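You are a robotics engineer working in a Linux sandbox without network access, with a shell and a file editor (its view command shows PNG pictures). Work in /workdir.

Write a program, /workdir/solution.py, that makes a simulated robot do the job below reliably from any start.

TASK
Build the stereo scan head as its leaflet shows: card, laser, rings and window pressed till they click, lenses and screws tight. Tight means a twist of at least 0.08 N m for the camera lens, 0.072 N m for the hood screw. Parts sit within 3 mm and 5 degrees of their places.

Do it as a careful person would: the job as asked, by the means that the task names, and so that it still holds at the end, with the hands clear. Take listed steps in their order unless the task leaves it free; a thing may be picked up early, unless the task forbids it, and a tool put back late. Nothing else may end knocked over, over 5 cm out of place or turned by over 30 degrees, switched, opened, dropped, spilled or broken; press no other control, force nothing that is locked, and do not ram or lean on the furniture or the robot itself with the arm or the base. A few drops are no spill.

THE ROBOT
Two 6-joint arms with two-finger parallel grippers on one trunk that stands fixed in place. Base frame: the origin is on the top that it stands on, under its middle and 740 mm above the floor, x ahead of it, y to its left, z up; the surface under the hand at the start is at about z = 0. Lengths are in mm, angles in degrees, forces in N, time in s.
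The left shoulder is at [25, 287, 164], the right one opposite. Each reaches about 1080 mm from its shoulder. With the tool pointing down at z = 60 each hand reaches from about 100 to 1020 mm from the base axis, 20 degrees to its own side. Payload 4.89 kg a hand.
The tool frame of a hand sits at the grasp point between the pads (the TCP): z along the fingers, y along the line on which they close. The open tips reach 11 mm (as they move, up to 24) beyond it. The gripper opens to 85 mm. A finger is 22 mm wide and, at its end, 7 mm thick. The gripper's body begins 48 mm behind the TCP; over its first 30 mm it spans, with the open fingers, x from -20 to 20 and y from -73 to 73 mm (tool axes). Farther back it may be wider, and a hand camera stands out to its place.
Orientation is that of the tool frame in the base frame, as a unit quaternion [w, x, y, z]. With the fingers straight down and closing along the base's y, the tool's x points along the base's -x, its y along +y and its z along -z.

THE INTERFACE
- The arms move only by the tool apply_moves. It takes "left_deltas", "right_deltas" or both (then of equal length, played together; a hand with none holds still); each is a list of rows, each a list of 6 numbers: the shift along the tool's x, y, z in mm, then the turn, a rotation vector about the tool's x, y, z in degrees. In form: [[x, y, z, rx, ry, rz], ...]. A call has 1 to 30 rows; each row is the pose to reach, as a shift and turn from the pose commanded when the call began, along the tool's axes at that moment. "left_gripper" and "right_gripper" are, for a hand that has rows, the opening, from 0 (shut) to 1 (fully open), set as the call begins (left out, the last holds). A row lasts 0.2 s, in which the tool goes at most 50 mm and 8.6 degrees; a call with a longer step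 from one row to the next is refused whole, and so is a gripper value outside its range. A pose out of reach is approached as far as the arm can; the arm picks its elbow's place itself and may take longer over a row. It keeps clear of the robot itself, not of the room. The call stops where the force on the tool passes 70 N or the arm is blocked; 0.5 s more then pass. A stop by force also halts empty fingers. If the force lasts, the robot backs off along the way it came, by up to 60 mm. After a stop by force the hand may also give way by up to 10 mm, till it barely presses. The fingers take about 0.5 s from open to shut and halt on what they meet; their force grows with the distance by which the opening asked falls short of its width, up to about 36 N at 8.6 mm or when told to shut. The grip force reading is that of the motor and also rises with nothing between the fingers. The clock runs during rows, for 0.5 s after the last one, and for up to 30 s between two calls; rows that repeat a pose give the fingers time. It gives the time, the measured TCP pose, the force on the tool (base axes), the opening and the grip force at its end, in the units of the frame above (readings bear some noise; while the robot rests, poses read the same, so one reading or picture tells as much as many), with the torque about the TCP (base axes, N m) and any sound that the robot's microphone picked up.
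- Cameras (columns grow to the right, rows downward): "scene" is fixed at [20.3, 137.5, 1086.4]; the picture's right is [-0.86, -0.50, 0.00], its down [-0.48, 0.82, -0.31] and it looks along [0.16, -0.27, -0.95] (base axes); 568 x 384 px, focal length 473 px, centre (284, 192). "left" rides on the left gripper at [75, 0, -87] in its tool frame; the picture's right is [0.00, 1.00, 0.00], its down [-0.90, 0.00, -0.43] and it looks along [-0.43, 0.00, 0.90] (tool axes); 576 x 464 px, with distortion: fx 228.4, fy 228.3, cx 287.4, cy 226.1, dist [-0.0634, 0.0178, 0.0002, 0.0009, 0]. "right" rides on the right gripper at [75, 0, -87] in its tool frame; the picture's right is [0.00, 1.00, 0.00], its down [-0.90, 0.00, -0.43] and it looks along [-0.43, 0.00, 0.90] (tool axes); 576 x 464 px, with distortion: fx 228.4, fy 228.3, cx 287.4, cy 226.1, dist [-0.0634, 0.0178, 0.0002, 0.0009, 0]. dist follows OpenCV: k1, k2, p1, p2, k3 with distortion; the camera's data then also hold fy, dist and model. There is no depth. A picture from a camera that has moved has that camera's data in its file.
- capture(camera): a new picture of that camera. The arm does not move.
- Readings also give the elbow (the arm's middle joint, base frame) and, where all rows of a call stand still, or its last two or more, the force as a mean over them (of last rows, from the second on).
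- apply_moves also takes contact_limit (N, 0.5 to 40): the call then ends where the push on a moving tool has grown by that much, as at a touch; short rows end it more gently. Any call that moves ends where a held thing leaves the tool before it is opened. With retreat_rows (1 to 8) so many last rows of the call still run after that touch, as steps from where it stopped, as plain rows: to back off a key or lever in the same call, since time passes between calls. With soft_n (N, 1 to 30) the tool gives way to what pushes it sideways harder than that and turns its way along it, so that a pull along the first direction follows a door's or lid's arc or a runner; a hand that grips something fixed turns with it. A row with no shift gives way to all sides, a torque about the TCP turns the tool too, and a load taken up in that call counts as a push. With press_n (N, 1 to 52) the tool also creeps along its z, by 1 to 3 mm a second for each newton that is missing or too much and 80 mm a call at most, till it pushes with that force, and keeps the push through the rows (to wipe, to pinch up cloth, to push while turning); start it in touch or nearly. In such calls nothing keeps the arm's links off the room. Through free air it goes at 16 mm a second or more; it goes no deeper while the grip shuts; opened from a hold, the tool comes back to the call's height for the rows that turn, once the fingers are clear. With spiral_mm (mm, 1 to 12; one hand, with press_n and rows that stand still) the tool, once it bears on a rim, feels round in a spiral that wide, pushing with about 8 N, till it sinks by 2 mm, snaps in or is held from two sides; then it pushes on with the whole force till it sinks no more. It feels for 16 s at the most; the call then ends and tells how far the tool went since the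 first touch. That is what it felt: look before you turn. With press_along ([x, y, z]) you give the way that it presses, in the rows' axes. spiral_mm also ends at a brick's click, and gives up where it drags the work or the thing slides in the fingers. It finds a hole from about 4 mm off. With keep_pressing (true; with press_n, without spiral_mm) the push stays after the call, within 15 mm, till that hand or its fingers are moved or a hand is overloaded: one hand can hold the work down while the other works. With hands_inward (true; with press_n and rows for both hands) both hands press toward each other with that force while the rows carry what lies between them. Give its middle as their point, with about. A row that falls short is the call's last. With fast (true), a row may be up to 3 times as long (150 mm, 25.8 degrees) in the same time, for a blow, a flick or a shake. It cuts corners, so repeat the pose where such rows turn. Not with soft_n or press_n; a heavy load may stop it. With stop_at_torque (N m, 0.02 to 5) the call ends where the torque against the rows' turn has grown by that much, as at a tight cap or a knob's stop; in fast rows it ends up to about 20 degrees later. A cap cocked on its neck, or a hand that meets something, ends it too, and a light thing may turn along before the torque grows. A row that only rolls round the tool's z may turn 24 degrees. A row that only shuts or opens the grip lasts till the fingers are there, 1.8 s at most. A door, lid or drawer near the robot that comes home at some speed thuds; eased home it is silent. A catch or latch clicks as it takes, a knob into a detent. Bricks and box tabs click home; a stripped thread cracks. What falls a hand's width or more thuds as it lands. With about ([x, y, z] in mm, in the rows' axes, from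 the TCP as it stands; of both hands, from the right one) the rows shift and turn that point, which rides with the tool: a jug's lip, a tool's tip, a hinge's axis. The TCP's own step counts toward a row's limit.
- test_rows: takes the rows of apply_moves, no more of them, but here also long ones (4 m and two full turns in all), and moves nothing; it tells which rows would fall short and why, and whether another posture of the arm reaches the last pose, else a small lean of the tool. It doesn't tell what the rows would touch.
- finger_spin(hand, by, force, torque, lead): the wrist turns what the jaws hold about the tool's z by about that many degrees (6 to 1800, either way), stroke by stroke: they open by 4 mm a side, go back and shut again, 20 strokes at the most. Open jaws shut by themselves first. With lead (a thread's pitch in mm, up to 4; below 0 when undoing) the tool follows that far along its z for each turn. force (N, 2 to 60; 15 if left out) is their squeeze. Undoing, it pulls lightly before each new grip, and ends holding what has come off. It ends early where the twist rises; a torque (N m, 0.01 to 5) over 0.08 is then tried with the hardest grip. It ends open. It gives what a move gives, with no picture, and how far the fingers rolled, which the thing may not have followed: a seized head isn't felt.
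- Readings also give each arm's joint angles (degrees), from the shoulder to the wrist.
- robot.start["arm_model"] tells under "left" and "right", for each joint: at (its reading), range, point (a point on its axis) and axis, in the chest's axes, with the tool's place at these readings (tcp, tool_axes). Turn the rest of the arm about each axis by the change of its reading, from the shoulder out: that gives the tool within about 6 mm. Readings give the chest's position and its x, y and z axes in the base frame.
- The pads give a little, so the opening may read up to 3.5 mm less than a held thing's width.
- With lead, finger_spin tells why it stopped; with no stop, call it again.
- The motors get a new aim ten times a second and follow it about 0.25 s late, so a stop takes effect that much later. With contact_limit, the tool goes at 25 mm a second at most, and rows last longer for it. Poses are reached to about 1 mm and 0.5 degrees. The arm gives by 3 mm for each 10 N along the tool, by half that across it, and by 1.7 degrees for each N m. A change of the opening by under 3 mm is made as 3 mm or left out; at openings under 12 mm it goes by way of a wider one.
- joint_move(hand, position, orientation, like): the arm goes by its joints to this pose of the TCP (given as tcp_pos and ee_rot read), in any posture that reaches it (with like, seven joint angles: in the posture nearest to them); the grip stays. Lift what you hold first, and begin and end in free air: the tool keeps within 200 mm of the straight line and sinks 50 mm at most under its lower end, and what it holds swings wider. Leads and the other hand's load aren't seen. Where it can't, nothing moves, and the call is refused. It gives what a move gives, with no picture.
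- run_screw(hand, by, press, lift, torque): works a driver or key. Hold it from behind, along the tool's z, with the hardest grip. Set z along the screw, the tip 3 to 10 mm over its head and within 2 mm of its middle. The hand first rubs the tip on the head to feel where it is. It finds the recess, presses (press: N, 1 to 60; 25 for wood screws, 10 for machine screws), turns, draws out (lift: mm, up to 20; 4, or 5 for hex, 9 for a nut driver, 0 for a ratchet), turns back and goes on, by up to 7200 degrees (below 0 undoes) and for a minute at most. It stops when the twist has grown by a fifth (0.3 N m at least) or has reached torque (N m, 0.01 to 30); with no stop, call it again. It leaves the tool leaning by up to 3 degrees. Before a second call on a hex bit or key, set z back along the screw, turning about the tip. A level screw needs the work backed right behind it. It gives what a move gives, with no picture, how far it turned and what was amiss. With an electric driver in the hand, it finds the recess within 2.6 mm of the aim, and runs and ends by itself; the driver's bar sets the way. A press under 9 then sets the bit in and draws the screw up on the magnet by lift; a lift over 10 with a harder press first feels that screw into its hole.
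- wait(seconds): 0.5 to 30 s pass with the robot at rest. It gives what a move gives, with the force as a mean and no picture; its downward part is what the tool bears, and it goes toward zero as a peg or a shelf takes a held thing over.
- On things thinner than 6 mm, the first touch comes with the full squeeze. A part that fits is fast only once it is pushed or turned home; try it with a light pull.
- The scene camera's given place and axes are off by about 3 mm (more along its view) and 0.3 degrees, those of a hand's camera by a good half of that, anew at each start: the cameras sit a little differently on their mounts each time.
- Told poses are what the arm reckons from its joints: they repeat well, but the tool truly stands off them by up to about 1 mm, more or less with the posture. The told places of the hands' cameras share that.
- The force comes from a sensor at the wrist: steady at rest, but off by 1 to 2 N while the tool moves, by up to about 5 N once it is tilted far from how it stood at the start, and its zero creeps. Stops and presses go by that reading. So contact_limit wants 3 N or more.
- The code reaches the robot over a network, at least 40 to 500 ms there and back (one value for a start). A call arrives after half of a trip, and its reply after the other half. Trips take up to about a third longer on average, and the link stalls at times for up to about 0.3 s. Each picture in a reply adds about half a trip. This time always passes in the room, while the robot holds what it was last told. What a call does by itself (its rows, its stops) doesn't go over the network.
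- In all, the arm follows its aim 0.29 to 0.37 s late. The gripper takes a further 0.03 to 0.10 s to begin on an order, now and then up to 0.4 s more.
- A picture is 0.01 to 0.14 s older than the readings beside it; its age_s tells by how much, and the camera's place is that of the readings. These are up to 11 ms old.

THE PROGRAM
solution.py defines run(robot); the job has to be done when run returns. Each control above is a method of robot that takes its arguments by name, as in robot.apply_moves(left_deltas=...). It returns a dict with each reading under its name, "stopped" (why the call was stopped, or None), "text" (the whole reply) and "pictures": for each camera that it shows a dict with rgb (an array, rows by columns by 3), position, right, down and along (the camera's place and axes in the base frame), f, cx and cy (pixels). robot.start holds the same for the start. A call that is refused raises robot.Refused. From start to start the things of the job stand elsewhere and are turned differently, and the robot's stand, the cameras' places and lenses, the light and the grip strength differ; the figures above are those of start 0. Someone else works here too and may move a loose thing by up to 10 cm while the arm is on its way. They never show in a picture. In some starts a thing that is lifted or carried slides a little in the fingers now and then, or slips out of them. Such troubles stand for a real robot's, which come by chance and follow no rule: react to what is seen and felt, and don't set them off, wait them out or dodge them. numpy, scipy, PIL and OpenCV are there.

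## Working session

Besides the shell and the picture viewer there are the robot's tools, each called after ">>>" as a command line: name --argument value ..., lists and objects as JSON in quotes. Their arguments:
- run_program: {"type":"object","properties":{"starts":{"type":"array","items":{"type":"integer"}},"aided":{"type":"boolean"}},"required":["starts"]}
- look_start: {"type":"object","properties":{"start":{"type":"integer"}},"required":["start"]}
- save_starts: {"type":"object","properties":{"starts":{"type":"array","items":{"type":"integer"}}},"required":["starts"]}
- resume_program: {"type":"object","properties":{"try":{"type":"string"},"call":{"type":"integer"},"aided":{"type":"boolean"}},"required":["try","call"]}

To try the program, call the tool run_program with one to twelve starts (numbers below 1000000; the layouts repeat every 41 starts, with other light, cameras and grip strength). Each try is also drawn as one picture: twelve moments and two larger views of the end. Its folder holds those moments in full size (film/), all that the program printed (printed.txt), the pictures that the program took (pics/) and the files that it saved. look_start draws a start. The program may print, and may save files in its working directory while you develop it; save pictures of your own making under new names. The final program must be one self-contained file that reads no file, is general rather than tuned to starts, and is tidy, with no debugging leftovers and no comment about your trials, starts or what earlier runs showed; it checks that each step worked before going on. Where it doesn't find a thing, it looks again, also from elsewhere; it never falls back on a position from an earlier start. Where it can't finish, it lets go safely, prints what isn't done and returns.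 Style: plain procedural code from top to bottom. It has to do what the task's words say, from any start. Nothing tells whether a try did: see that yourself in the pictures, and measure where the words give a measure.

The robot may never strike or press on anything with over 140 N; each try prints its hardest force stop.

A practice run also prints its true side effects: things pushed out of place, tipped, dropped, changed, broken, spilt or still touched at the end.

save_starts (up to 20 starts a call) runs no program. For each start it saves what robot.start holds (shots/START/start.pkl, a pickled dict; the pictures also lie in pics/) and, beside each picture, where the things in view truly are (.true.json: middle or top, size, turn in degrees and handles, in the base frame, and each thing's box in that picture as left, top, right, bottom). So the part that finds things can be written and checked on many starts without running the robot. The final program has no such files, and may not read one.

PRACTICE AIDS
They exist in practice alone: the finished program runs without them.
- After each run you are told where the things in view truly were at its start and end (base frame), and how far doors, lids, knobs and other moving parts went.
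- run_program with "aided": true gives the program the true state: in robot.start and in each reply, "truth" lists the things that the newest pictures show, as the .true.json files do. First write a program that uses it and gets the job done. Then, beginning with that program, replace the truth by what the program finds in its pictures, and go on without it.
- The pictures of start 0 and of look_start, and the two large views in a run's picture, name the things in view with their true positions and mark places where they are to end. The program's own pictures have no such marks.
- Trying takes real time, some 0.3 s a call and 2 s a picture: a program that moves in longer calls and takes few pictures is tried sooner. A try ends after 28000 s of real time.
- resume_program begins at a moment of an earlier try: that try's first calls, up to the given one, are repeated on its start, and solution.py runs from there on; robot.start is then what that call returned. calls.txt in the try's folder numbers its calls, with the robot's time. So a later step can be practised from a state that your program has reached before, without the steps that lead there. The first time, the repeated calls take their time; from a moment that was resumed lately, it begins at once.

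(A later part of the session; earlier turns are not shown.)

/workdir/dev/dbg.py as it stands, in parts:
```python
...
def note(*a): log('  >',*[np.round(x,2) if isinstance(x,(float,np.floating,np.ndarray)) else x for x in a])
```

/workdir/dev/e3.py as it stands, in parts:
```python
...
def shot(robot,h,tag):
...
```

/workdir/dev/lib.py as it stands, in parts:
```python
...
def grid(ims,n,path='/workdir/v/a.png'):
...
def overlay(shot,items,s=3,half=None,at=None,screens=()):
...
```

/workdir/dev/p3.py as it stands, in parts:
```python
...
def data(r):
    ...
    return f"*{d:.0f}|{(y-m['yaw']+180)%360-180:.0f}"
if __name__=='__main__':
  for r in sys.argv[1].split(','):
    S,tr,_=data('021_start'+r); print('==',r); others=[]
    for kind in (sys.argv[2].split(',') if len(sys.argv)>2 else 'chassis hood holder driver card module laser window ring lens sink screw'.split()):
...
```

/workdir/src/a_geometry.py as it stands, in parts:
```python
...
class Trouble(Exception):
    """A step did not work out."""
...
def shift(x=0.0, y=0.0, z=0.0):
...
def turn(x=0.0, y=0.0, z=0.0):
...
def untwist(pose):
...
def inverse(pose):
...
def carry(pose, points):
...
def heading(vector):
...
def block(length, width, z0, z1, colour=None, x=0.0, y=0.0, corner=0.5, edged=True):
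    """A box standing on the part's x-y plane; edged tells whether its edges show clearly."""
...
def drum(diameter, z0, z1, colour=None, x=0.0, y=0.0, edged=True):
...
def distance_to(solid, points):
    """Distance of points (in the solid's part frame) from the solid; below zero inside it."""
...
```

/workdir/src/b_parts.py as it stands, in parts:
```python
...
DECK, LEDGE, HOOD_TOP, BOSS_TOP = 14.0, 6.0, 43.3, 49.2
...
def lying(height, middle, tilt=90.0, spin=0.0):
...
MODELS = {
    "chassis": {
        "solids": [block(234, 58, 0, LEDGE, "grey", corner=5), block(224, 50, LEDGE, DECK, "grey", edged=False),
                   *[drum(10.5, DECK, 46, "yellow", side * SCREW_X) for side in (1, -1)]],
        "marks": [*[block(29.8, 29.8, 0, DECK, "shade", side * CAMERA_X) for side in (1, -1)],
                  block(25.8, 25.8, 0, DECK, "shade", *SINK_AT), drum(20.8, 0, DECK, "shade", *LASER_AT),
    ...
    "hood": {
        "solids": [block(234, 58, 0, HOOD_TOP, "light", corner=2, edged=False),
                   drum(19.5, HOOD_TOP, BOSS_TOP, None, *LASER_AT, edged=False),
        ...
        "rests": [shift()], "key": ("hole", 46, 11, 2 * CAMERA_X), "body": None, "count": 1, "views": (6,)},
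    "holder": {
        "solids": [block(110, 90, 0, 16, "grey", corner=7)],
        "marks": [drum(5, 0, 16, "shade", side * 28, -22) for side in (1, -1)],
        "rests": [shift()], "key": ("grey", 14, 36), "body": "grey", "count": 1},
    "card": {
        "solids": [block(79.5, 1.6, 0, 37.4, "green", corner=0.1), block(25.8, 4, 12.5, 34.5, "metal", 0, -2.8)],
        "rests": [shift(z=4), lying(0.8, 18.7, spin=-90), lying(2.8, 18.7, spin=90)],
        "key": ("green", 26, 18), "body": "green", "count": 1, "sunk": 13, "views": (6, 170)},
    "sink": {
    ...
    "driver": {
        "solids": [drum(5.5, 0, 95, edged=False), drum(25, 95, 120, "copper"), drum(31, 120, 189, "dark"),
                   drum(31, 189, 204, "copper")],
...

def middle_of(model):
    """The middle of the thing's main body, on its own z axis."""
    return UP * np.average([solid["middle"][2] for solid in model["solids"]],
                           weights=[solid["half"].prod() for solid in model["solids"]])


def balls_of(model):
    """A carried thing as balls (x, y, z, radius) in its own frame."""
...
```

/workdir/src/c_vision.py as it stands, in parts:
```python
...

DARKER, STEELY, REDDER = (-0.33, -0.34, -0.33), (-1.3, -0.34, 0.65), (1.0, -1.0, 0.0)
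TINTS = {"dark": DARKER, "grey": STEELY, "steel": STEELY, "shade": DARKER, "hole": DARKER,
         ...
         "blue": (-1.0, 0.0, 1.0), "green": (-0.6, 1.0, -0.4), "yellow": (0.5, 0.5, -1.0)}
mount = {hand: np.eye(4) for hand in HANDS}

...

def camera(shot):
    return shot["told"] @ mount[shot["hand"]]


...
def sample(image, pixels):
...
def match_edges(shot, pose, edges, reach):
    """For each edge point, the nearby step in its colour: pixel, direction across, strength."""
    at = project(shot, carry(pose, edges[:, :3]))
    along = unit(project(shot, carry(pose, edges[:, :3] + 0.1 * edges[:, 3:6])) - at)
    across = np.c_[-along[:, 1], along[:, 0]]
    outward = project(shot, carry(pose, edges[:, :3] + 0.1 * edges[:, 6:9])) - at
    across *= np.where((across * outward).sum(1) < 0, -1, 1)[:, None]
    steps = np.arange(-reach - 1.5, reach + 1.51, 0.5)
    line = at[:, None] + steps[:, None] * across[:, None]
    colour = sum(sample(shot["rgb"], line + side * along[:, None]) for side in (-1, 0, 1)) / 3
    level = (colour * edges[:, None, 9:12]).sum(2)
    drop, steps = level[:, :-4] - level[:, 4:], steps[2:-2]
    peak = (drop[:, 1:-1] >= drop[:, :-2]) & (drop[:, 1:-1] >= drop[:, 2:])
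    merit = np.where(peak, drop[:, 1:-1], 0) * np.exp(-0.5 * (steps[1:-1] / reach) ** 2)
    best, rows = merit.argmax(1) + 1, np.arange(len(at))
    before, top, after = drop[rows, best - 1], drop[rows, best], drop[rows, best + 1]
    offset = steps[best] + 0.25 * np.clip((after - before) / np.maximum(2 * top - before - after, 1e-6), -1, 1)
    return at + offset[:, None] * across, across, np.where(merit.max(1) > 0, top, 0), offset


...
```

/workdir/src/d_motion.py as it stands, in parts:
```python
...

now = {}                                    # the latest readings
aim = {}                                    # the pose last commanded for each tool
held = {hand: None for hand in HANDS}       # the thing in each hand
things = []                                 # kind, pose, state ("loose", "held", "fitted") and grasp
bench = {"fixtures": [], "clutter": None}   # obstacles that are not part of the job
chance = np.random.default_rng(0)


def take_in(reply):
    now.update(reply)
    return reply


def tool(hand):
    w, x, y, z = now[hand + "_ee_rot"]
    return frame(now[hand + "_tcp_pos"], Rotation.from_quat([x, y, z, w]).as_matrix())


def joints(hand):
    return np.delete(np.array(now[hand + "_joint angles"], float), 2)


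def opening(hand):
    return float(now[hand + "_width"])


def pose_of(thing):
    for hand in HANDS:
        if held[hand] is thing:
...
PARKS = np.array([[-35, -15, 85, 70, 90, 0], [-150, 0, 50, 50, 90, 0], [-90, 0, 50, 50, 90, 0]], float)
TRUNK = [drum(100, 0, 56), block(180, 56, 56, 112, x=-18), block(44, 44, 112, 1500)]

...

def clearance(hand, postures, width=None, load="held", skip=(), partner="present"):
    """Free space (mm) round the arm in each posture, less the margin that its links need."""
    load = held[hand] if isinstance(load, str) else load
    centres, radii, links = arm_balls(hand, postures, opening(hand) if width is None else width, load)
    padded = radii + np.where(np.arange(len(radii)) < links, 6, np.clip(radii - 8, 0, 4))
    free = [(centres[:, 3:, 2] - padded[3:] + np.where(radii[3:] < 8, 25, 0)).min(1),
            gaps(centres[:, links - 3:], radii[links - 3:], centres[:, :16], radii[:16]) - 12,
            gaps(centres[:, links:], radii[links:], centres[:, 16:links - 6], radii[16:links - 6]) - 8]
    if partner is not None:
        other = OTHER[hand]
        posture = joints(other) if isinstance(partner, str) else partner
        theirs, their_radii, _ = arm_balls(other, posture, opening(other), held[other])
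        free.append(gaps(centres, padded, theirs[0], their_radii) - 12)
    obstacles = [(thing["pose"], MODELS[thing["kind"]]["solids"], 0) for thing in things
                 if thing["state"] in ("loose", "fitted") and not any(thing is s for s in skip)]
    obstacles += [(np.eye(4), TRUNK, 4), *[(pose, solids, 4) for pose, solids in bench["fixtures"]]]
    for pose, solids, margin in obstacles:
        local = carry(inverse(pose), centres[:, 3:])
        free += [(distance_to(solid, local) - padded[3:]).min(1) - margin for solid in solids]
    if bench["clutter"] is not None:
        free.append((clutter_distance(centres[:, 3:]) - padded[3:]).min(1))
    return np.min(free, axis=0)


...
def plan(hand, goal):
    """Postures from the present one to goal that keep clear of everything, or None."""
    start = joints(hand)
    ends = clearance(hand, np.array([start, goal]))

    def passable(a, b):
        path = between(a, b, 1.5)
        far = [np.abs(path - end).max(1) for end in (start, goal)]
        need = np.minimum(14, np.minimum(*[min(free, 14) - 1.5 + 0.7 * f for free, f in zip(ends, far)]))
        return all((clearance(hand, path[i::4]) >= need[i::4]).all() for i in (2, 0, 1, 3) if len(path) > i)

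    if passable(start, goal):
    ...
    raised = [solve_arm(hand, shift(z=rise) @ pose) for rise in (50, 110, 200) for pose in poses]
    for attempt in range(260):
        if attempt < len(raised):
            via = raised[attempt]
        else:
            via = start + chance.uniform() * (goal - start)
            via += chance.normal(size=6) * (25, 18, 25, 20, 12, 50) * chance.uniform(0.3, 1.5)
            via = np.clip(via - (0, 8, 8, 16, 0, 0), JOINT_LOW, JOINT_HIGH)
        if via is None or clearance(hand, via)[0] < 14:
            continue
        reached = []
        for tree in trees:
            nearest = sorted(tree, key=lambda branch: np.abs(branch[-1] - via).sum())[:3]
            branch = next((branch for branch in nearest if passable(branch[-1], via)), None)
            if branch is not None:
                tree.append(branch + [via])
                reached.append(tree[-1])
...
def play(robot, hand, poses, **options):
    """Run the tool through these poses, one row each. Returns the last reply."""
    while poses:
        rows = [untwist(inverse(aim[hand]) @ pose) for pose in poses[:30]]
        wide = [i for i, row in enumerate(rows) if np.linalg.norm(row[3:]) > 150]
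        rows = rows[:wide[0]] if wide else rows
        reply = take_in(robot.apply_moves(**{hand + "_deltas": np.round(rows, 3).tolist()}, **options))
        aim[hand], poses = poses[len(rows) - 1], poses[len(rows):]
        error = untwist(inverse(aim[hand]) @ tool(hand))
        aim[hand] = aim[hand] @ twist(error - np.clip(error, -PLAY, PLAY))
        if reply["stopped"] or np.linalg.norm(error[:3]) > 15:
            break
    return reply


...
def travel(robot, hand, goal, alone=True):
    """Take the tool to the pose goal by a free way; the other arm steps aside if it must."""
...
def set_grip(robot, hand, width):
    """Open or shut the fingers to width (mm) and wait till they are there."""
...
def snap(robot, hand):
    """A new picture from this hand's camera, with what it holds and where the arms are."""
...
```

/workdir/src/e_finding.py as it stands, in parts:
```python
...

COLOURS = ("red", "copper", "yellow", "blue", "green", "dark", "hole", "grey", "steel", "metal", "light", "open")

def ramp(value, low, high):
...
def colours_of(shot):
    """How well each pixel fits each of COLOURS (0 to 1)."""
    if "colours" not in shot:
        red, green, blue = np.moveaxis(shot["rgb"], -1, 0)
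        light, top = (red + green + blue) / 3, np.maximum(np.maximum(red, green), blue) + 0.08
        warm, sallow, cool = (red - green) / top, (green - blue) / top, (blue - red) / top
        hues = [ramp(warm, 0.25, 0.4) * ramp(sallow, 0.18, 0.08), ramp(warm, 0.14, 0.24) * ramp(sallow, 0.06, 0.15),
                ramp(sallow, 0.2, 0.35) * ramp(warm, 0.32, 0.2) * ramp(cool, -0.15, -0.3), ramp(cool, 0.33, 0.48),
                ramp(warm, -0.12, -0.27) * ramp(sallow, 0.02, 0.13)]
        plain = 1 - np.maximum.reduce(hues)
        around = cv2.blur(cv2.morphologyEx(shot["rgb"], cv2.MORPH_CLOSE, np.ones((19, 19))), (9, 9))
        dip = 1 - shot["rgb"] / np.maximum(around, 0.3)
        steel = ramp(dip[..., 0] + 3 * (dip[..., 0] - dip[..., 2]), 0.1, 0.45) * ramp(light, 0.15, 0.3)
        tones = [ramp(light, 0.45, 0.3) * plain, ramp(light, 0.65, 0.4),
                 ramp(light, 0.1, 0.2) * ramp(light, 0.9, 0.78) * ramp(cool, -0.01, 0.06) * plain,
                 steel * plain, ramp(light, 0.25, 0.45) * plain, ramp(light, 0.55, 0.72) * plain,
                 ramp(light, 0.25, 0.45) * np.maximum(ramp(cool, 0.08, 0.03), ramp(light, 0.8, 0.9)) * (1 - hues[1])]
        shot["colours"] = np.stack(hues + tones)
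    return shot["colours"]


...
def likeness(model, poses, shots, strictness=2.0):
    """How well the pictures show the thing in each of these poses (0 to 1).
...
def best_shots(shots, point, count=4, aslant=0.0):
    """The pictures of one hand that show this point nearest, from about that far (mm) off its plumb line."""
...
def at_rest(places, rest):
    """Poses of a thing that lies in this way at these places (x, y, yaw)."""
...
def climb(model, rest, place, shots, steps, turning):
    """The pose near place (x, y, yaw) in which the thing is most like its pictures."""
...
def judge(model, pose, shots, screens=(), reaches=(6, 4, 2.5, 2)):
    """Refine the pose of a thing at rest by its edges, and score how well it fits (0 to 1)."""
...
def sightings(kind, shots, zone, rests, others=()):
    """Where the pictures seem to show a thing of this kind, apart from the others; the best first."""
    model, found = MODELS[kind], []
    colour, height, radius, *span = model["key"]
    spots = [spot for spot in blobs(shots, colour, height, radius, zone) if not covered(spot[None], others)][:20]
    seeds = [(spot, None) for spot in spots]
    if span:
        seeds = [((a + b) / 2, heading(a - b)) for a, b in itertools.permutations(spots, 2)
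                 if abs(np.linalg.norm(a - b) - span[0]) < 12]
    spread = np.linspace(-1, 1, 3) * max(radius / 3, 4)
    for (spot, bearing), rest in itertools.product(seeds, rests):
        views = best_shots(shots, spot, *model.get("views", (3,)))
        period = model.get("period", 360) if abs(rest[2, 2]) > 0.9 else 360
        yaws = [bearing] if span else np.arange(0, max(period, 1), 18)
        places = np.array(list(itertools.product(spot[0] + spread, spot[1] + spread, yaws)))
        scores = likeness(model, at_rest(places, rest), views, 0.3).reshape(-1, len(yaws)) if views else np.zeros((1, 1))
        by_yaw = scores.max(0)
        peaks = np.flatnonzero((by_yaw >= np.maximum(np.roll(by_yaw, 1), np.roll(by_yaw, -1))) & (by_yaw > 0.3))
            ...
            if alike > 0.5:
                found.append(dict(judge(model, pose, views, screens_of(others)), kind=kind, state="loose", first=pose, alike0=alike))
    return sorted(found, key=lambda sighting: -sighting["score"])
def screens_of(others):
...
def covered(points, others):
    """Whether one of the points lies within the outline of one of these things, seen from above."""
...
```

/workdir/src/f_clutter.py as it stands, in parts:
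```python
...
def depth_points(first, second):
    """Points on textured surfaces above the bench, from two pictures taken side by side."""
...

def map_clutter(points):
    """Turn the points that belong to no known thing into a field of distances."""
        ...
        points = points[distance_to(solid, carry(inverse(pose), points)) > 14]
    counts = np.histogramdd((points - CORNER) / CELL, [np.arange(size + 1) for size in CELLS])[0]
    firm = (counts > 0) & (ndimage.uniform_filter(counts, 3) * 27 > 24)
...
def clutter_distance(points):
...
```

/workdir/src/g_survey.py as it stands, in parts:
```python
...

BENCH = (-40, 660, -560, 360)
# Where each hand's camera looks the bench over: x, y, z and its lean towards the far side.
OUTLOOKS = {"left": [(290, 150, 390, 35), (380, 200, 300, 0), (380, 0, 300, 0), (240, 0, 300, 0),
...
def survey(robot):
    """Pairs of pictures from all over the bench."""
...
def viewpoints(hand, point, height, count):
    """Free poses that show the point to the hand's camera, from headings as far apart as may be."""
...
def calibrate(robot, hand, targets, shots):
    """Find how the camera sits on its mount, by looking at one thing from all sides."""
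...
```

View /workdir/v/a.png

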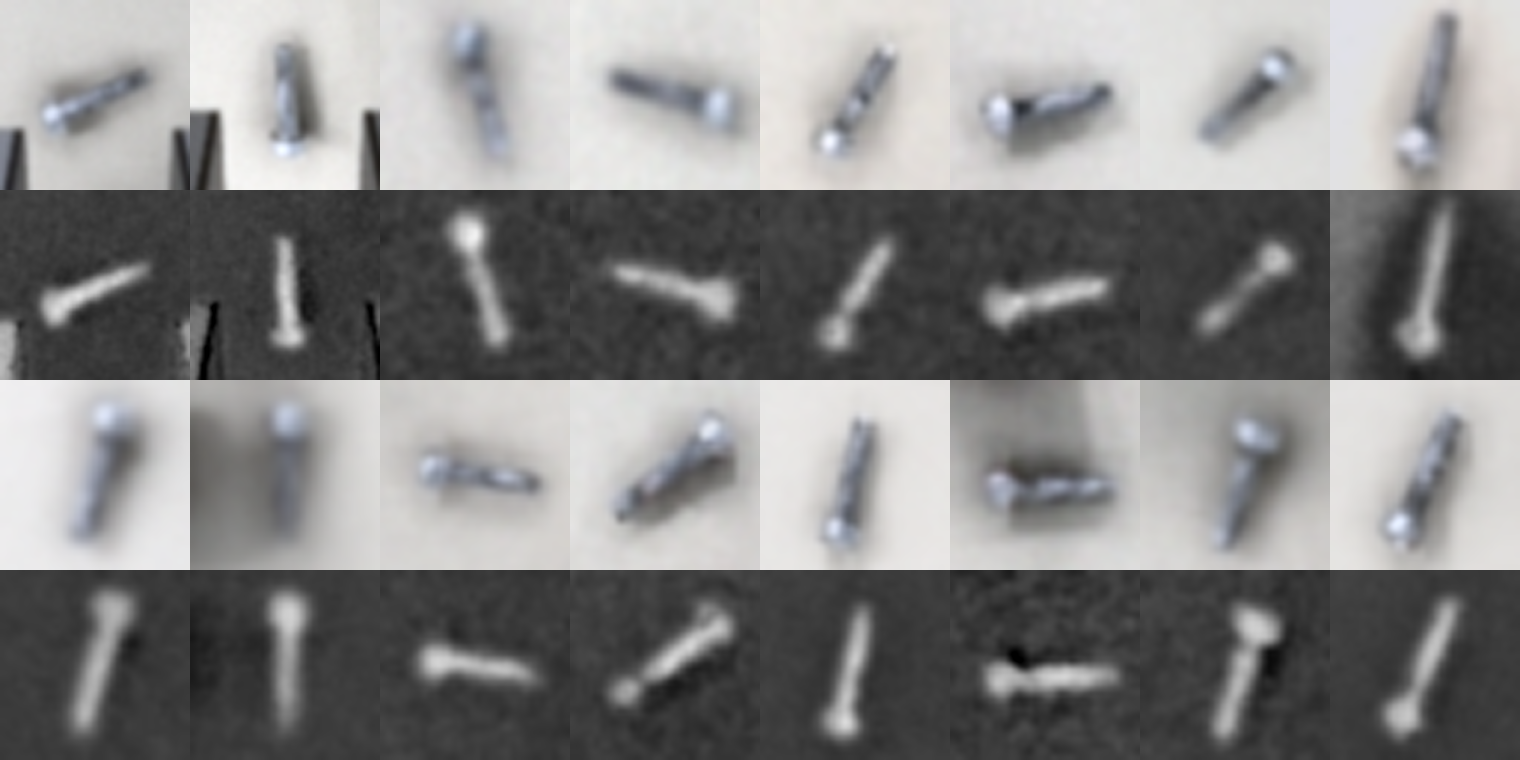

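```bash
cd /workdir; python - <<'E'
p='/workdir/src/c_vision.py'; s=open(p).read()
old=s[s.index('DARKER, STEELY'):s.index('mount = {')]
new='''# How the layers of a picture (red, green, blue, coolness) change from the background to each colour.
DARKER, REDDER, COOLER = (-0.33, -0.34, -0.33, 0), (1.0, -1.0, 0.0, 0), (0, 0, 0, 3.0)
TINTS = {"dark": DARKER, "shade": DARKER, "hole": DARKER, "metal": np.negative(DARKER), "open": np.negative(DARKER),
         "steel": COOLER, "light": COOLER, "slate": COOLER, "grey": (-1.3, -0.34, 0.65, 0), "red": REDDER, "copper": REDDER,
         "blue": (-1.0, 0.0, 1.0, 0), "green": (-0.6, 1.0, -0.4, 0), "yellow": (0.5, 0.5, -1.0, 0)}
'''
s=s.replace(old,new)
s=s.replace('''def camera(shot):''','''def layers(shot):
    """Red, green, blue and coolness; the last is blueness whatever the brightness, so it shows no shadows."""
    if "layers" not in shot:
        rgb = shot["rgb"]
        shot["layers"] = np.dstack([rgb, (rgb[..., 2] - rgb[..., :2].mean(2)) / (rgb.mean(2) + 0.1)])
    return shot["layers"]


def camera(shot):''')
s=s.replace('sample(shot["rgb"], line + side','sample(layers(shot), line + side').replace('edges[:, None, 9:12]','edges[:, None, 9:]')
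open(p,'w').write(s)
p='/workdir/src/e_finding.py'; s=open(p).read()
old=s[s.index('        around = cv2.blur'):s.index('        tones = [')]
new='''        coolness = np.ascontiguousarray(layers(shot)[..., 3])
        around = cv2.blur(cv2.morphologyEx(cv2.blur(coolness, (3, 3)), cv2.MORPH_OPEN, np.ones((21, 21))), (9, 9))
        steel = ramp(coolness - np.maximum(around, -0.04), 0.025, 0.09) * ramp(light, 0.15, 0.3)
'''
s=s.replace(old,new)
old=s[s.index('    spread = np.linspace(-1, 1, 3)'):s.index('        places = np.array(list(itertools.product(spot')]
new='''    spread = np.linspace(-1, 1, 3 if span or radius < 30 else 7) * max(radius / 2.5, 3)
    for (spot, bearing), rest in itertools.product(seeds, rests):
        views = best_shots(shots, spot, *model.get("views", (3,)))
        period = model.get("period", 360) if abs(rest[2, 2]) > 0.9 else 360
        yaws = [bearing] if span else np.arange(0, max(period, 1), 18 if radius < 30 else 10)
'''
s=s.replace(old,new)
s=s.replace('''"grey", "steel", "metal"''','''"grey", "slate", "steel", "metal"''')
s=s.replace('''                 ramp(light, 0.1, 0.2) * ramp(light, 0.9, 0.78) * ramp(cool, -0.01, 0.06) * plain,
''','''                 ramp(light, 0.1, 0.2) * ramp(light, 0.9, 0.78) * ramp(cool, -0.01, 0.06) * plain,
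                 ramp(coolness, 0.05, 0.11) * ramp(light, 0.2, 0.3) * plain,
''')
open(p,'w').write(s)
p='/workdir/src/b_parts.py'; s=open(p).read()
old=s[s.index('    "holder": {'):s.index('    "card": {')]
new='''    "holder": {
        "solids": [block(110, 90, 0, 16, "slate", corner=7)],
        "rests": [shift()], "key": ("slate", 14, 36), "body": "slate", "count": 1, "period": 180},
'''
s=s.replace(old,new)
open(p,'w').write(s)
E
(python dev/p3.py 2,5,7,10 chassis,holder,driver,screw > /tmp/o1 &  python dev/p3.py 13,14,16,19 chassis,holder,driver,screw > /tmp/o2; wait); cat /tmp/o1 /tmp/o2 | grep -v -E "chassis|driver"
cat > dev/t.py <<'E'
exec(open('/workdir/dev/p3.py').read().split("if __name__")[0])
ims=[]
for r in ('2','14','7','10'):
    S,tr,_=data('021_start'+r)
    for k in ('hood','driver'):
        c=np.array([t for t in tr if t['kind']==k][0]['centre']); s=best_shots(S,c,1,100)[0]
        F=sightings(k,S,(c[0]-150,c[0]+150,c[1]-150,c[1]+150),MODELS[k]['rests'][:1])
        M=dict(MODELS[k],solids=[dict(x,edged=True,colour=x['colour'] or 'light') for x in MODELS[k]['solids']])
        s2=dict(s,rgb=np.clip(0.3+layers(s)[...,3:]*5,0,1).repeat(3,2)) if k=='hood' else s
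        ims.append(overlay(s2,[(M,F[0]['pose'])],3,half=(120,50)))
grid(ims,2)
E
python dev/t.py
```

```text
== 2
holder   3.1s 0.90/0.94*1|180 0.87/0.38@231,246 0.72/0.41@312,257 0.61/0.39@336,-309
screw    3.5s 0.94/0.85*2|115 0.87/0.73*1|-112 0.80/0.68*2|-66 0.80/0.56@500,352 0.69/0.55@123,203
== 5
holder   2.5s 0.92/0.96*1|179 0.86/0.36@230,300 0.63/0.43*14|89 0.69/0.39@311,298
screw    3.3s 0.92/0.78*0|112 0.84/0.78*2|113 0.75/0.64@420,-138 0.70/0.63@421,-141 0.66/0.60*1|-62
== 7
holder   1.5s 0.91/0.92*1|180 0.86/0.30@231,298 0.55/0.40*14|90 0.68/0.18@218,299
screw    3.9s 0.89/0.85*2|113 0.87/0.78*0|114 0.71/0.55@454,247 0.69/0.55@462,267 0.69/0.54@459,277
== 10
holder   2.6s 0.94/0.89*1|-180 0.79/0.38@283,246 0.72/0.38@364,257 0.66/0.39@386,-332
screw    3.9s 0.90/0.76*1|112 0.89/0.70*1|-114 0.78/0.60@484,-132 0.75/0.60@486,-192 0.74/0.56*1|-63
== 13
holder   4.1s 0.92/0.98*1|180 0.80/0.40@284,245 0.64/0.42*13|90 0.73/0.33@365,245
screw    3.5s 0.91/0.82*2|114 0.87/0.71*1|114 0.77/0.65@553,349 0.76/0.61*2|-66 0.84/0.52@481,-88
== 14
holder   2.5s 0.95/0.91*1|180 0.72/0.44@365,256 0.79/0.40@283,246 0.66/0.41*15|90
screw    3.5s 0.92/0.82*1|-112 0.86/0.78*1|112 0.84/0.65*1|70 0.78/0.61*1|-64 0.69/0.62@498,192
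== 16
holder   3.3s 0.90/0.78*1|180 0.85/0.31@232,298 0.68/0.37@312,298 0.62/0.36*14|90
screw    3.5s 0.92/0.88*1|113 0.89/0.79*1|114 0.71/0.57*1|-61 0.65/0.59*1|-69 0.68/0.54@257,174
== 19
holder   3.9s 0.87/0.98*1|180 0.79/0.39@284,246 0.72/0.40@365,257 0.63/0.38*13|90
screw    3.5s 0.95/0.81*2|-180 0.88/0.76*1|-113 0.82/0.64@480,-133 0.76/0.60@479,-152 0.75/0.59*1|66
```

View /workdir/v/a.png

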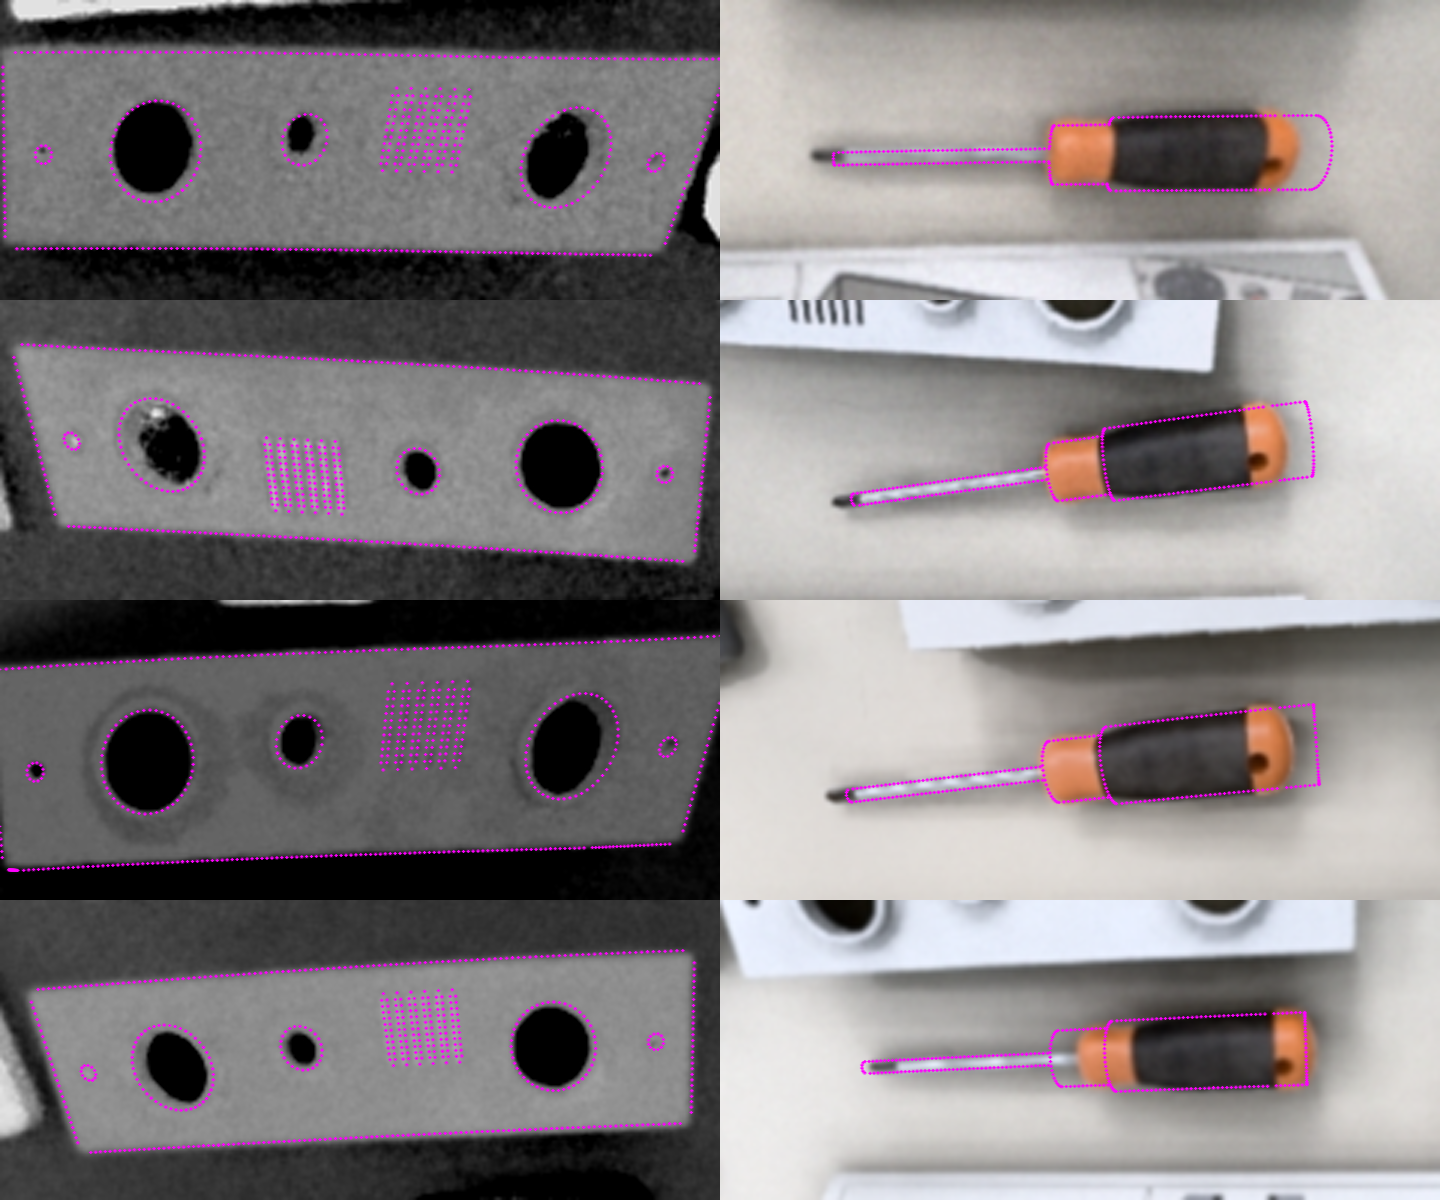

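```bash
cd /workdir; python - <<'E'
p='/workdir/src/b_parts.py'; s=open(p).read()
s=s.replace('block(234, 58, 0, HOOD_TOP, "light", corner=2, edged=False)','block(234, 58, 0, HOOD_TOP, "light", corner=2)')
old=s[s.index('        "solids": [drum(5.5, 0, 95'):s.index('}\n\n\ndef middle_of')]
new='''        "solids": [drum(5.5, 0, 105, edged=False), drum(25, 105, 128, "copper"), drum(31, 128, 188, "dark"),
                   drum(31, 188, 200, "copper")],
        "rests": [lying(14.5, 155, 86)], "key": ("copper", 14, 10, 78), "body": "dark", "count": 1},
'''
s=s.replace(old,new)
open(p,'w').write(s)

p='/workdir/src/d_motion.py'; s=open(p).read()
old=s[s.index('now = {}'):s.index('def tool(')]
new='''now = {}                                    # the latest readings
heard = []                                  # the sounds so far
aim = {}                                    # the pose last commanded for each tool
held = {hand: None for hand in HANDS}       # the thing in each hand
things = []                                 # kind, pose and state: "loose", "held" (with grasp) or "fitted" (with seat)
bench = {"fixtures": [], "points": None, "clutter": None, "mirages": []}
chance = np.random.default_rng(0)


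def take_in(reply):
    now.update(reply)
    heard.extend(line for line in reply["text"].splitlines() if line.startswith("heard"))
    return reply


def standing(*but):
    """The things that are on the bench or in the head, but for these."""
    return [thing for thing in things if thing["state"] != "held" and not any(thing is other for other in but)]


def forget(thing):
    things[:] = [other for other in things if other is not thing]
    for hand in HANDS:
        if held[hand] is thing:
            held[hand] = None


'''
s=s.replace(old,new)
s=s.replace('''skip=(), partner="present"):''','''skip=(), partner="present", floor=0.0):''')
s=s.replace('''free = [(centres[:, 3:, 2] - padded[3:] + np.where(radii[3:] < 8, 25, 0)).min(1),''','''free = [(centres[:, 3:, 2] - padded[3:] - np.where(radii[3:] < 8, floor or -25, floor)).min(1),''')
s=s.replace('''    obstacles = [(thing["pose"], MODELS[thing["kind"]]["solids"], 0) for thing in things
                 if thing["state"] in ("loose", "fitted") and not any(thing is s for s in skip)]''','''    obstacles = [(thing["pose"], MODELS[thing["kind"]]["solids"], 0) for thing in standing(*skip)]''')
s=s.replace("ends = clearance(hand, np.array([start, goal]))","ends = clearance(hand, np.array([start, goal]), floor=TALLEST_PART)")
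s=s.replace("(clearance(hand, path[i::4]) >= need[i::4]).all() for i in (2, 0, 1, 3) if len(path) > i)","(clearance(hand, path[i::4], floor=TALLEST_PART) >= need[i::4]).all()\n                   for i in (2, 0, 1, 3) if len(path) > i)")
s=s.replace("clearance(hand, via)[0] < 14","clearance(hand, via, floor=TALLEST_PART)[0] < 14")
s=s.replace("TRUNK = [","TALLEST_PART = 48.0\nTRUNK = [")
s=s.replace('''        if reply["stopped"] or np.linalg.norm(error[:3]) > 15:
            break
    return reply
''','''        check_load(hand)
        if reply["stopped"] or np.linalg.norm(error[:3]) > 15:
            break
    return reply


def check_load(hand):
    """Notice when the thing has slipped out of the fingers."""
    thing = held[hand]
    if thing is not None and opening(hand) < max(0.6 * thing["width"] - 1, 1.0):
        thing.update(pose=pose_of(thing), state="loose", astray=True)
        held[hand] = None
        raise Trouble(f"the {thing['kind']} slipped out of the {hand} hand")
''')
open(p,'w').write(s)

p='/workdir/src/f_clutter.py'; s=open(p).read()
old=s[s.index('def map_clutter'):s.index('    counts = np.histogramdd')]
new='''def map_clutter():
    """Turn the points that belong to no known thing into a field of distances."""
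    points = bench["points"]
    for pose, solids in screens_of(standing()) + [(np.eye(4), TRUNK)]:
        for solid in solids:
            points = points[distance_to(solid, carry(inverse(pose), points)) > 14]
    bench["points"] = points
'''
s=s.replace(old,new)
open(p,'w').write(s)

p='/workdir/src/e_finding.py'; s=open(p).read()
s=s.replace('''kind=kind, state="loose", first=pose, alike0=alike))''','''kind=kind, state="loose"))''')
open(p,'w').write(s)

p='/workdir/src/g_survey.py'; s=open(p).read()
s+='''

def recognise(kind, shots, zone, rests):
    """Add the things of this kind that the pictures show and that are not yet accounted for."""
    model, others = MODELS[kind], standing()
    found = sightings(kind, shots, zone, rests, others)
    if kind == "card":
        found += cards_in_holder(shots)
    for sighting in found:
        spots = carry(sighting["pose"], balls_of(model)[:, :3])
        if sighting["pose"][2, 2] != model["rests"][0][2, 2]:
            sighting["score"] *= 0.93
        if clutter_distance(spots * (1, 1, 0) + 78 * UP).min() < 12:
            sighting["score"] *= 0.6
        if any(name == kind and np.linalg.norm(spots.mean(0) - spot) < 15 for name, spot in bench["mirages"]):
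            sighting["score"] = 0.0
    for sighting in sorted(found, key=lambda sighting: -sighting["score"]):
        wanted = model["count"] > sum(thing["kind"] == kind for thing in things)
        beside = [other for other in standing() if (kind, other["kind"]) != ("card", "holder")]
        if wanted and sighting["score"] > model.get("sure", 0.6) and not covered(core_of(sighting), beside):
            note("found", kind, sighting["score"], sighting["pose"][:3, 3], sighting["pose"][:3, 2])
            things.append(sighting)


def core_of(thing):
    """Points along the middle of a thing."""
    model = MODELS[thing["kind"]]
    return carry(thing["pose"], (balls_of(model)[:, :3] + middle_of(model)) / 2)


def cards_in_holder(shots):
    """The ways in which the card may stand in the holder's slot, with their scores."""
    found = []
    for holder in [thing for thing in things if thing["kind"] == "holder"]:
        views = best_shots(shots, holder["pose"][:3, 3], *MODELS["card"]["views"])
        for first, second in itertools.product((0, 180), repeat=2):
            pose = holder["pose"] @ turn(z=first) @ shift(0, 22, 4) @ turn(z=second)
            if views:
                found.append(dict(judge(MODELS["card"], pose, views, screens_of([holder])), kind="card", state="loose"))
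    return found


def take_stock(robot):
    """Look the whole bench over: find the head, the loose things and whatever else stands about."""
    first_time = bench["clutter"] is None
    pairs = survey(robot)
    shots = [shot for pair in pairs for shot in pair if shot["tool"][2, 2] < -0.95]
    things[:] = [thing for thing in things if thing["state"] != "loose"]
    bench.update(points=np.vstack([depth_points(*pair) for pair in pairs]), fixtures=[])
    if first_time:
        map_clutter()
        targets = []
        for kind in ("chassis", "ring"):
            found = sightings(kind, shots[::2], BENCH, MODELS[kind]["rests"][:1])
            targets += sorted(found, key=lambda sighting: -sighting["share"])[:MODELS[kind]["count"]]
        for hand in HANDS:
            calibrate(robot, hand, [target for target in targets if target["share"] > 0.4], shots)
        bench["points"] = np.vstack([depth_points(*pair) for pair in pairs])
    elif fitted():
        find_head(best_shots(shots, head_pose()[:3, 3], 6))
    map_clutter()
    for kind in ("chassis", "hood", "holder", "driver", "card", "module", "laser", "window", "ring", "lens", "sink",
                 "screw"):
        if MODELS[kind]["count"] > sum(thing["kind"] == kind for thing in things):
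            recognise(kind, shots, BENCH, MODELS[kind]["rests"][:1 if first_time else None])
    map_clutter()


def look_round(robot, point):
    """Pictures of the bench round a point, by the hand that gets the better views of it."""
    options = []
    for hand, pull in itertools.product(HANDS, (0.0, 0.25, 0.5)):
        poses = viewpoints(hand, point + pull * (MIDDLE - point), 170, 3)
        merit = len(poses) - 4 * pull - 0.8 * (held[hand] is not None) - np.linalg.norm(tool(hand)[:3, 3] - point) / 2000
        options.append((merit, hand, poses))
    _, hand, poses = max(options, key=lambda option: option[0])
    if held[hand] is None:
        set_grip(robot, hand, 9)
    shots = []
    for pose in poses:
        travel(robot, hand, pose)
        shots.append(snap(robot, hand))
    return shots


def seek(robot, thing):
    """A thing is not where it was: look for it round its last place."""
    kind, point = thing["kind"], carry(thing["pose"], middle_of(MODELS[thing["kind"]]))
    shots = look_round(robot, point * (1, 1, 0))
    forget(thing)
    if fitted() and np.linalg.norm(head_pose()[:3, 3] - point) < 200:
        track_head(shots)
    zone = (point[0] - 240, point[0] + 240, point[1] - 240, point[1] + 240)
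    if kind == "card":
        things[:] = [other for other in things if other["kind"] != "holder"]
        recognise("holder", shots, zone, MODELS["holder"]["rests"])
    recognise(kind, shots, zone, MODELS[kind]["rests"])
    map_clutter()


# ---------------------------------------------------------------- keeping track of the head

def fitted():
    return [thing for thing in things if thing["state"] == "fitted"]


def head_pose():
    return fitted()[0]["pose"]


def add_to_head(thing, seat):
    """Count the thing as part of the head, and rebuild the model of what the head looks like."""
    thing.update(state="fitted", seat=seat, pose=head_pose() @ seat if fitted() else thing["pose"])
    parts, kinds = fitted(), [part["kind"] for part in fitted()]
    model = {"solids": [], "marks": [], "body": None if "hood" in kinds else "grey"}
    for part in parts[kinds.index("hood") if "hood" in kinds else 0:]:
        for key in ("solids", "marks"):
            model[key] += [dict(solid, middle=solid["middle"] + part["seat"][:3, 3],
                                edged=solid["edged"] and part["kind"] in ("chassis", "hood", "ring"))
                           for solid in MODELS[part["kind"]].get(key, ())]
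    if "hood" in kinds:
        model["solids"][0] = block(234, 58, 0, LEDGE + HOOD_TOP, "light", corner=2)
    MODELS["head"] = model


def track_head(shots, guesses=()):
    """Follow the head by its edges, from its last pose or the guesses. Tells whether it was there."""
    results = []
    for guess in [head_pose(), *guesses]:
        pose, share, count = fit(MODELS["head"], guess, shots, (3, 3, 0, 0, 0, 2), reaches=(7, 4, 2.5, 2),
                                 screens=shots[0]["load"] if len(shots) == 1 else ())
        results.append((share * (count > 60), pose))
        if results[-1][0] > 0.85:
            break
    share, pose = max(results, key=lambda result: result[0])
    note("head", share, len(results), count, untwist(inverse(head_pose()) @ pose))
    if share > 0.6:
        for part in fitted():
            part["pose"] = pose @ part["seat"]
    return share > 0.6


def find_head(shots):
    """Search the pictures for the head, within a hand's length of its last pose and turned any way."""
    model, (x, y), yaw = MODELS["head"], head_pose()[:2, 3], heading(head_pose()[:3, 0])
    offsets, best = np.arange(-110, 111, 10), []
    for swing in range(0, 360, 8):
        places = np.array(list(itertools.product(x + offsets, y + offsets, [yaw + swing])))
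        scores = likeness(model, at_rest(places, shift()), shots[:3], 0.3)
        best.append((scores.max(), *places[scores.argmax()]))
    guesses = [climb(model, shift(), np.array(place[1:]), shots[:3], (3.0, 1.0), True)[0] for place in sorted(best)[-4:]]
    return track_head(shots, [guess @ turn(z=flip) for guess in guesses[::-1] for flip in (0, 180)])


def see_head(robot, shot):
    """Update the head's pose from this picture; if it is not there, look for it."""
    nearby = [head_pose() @ shift(x, y) for x, y in ((5, 0), (-5, 0), (0, 6), (0, -6), (11, 0), (-11, 0))]
    if not track_head([shot], nearby):
        if not find_head(look_round(robot, head_pose()[:3, 3])):
            raise Trouble("the head is not where it was")
        map_clutter()
'''
s=s.replace("BENCH = (-40, 660, -560, 360)\n","BENCH, MIDDLE = (-40, 660, -560, 360), np.array([320.0, -80.0, 0.0])\n")
open(p,'w').write(s)
p='/workdir/src/b_parts.py'; s=open(p).read()
s=s.replace('"sunk": 13,','"sunk": 13, "sure": 0.42,')
open(p,'w').write(s)
E
grep -n "heard" runs/020_start8/log.txt | head -2 | cut -c1-300; python - <<'E'
import pickle
d=pickle.load(open('/workdir/shots/0/start.pkl','rb')); print([k for k in d])
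E
```

```text
25:#469 994.6 apply_moves {'left_deltas': 10, 'press_n': 25} l:[318.9, -162.4, 71.0] F[-4.9, 3.3, 24.6] w51.6 left_mean force: [-4.27, 4.08, 21.52] | right_mean force: [2.2, 1.69, -0.34] | heard: snap 
58:#491 1034.0 apply_moves {'left_deltas': 3, 'press_n': 25, 'spiral_mm': 3} l:[320.8, -115.8, 73.8] F[-0.8, 0.1, 1.1] w26.8 left_mean force: [-1.28, -0.39, 7.72] | right_mean force: [1.97, 0.97, -0.04] | the left tool went since the first touch: [2.3, -4.5, -8.4] | heard: snap | stopped in row 3 (l
['stopped', 'text', 'clock', 'left_tcp_pos', 'left_ee_rot', 'left_ft_force', 'left_wrist_torque', 'left_width', 'left_finger_force', 'left_joint angles', 'left_elbow', 'right_tcp_pos', 'right_ee_rot', 'right_ft_force', 'right_wrist_torque', 'right_width', 'right_finger_force', 'right_joint angles', 'right_elbow', 'chest position', 'chest axes', 'pictures', 'arm_model']
```

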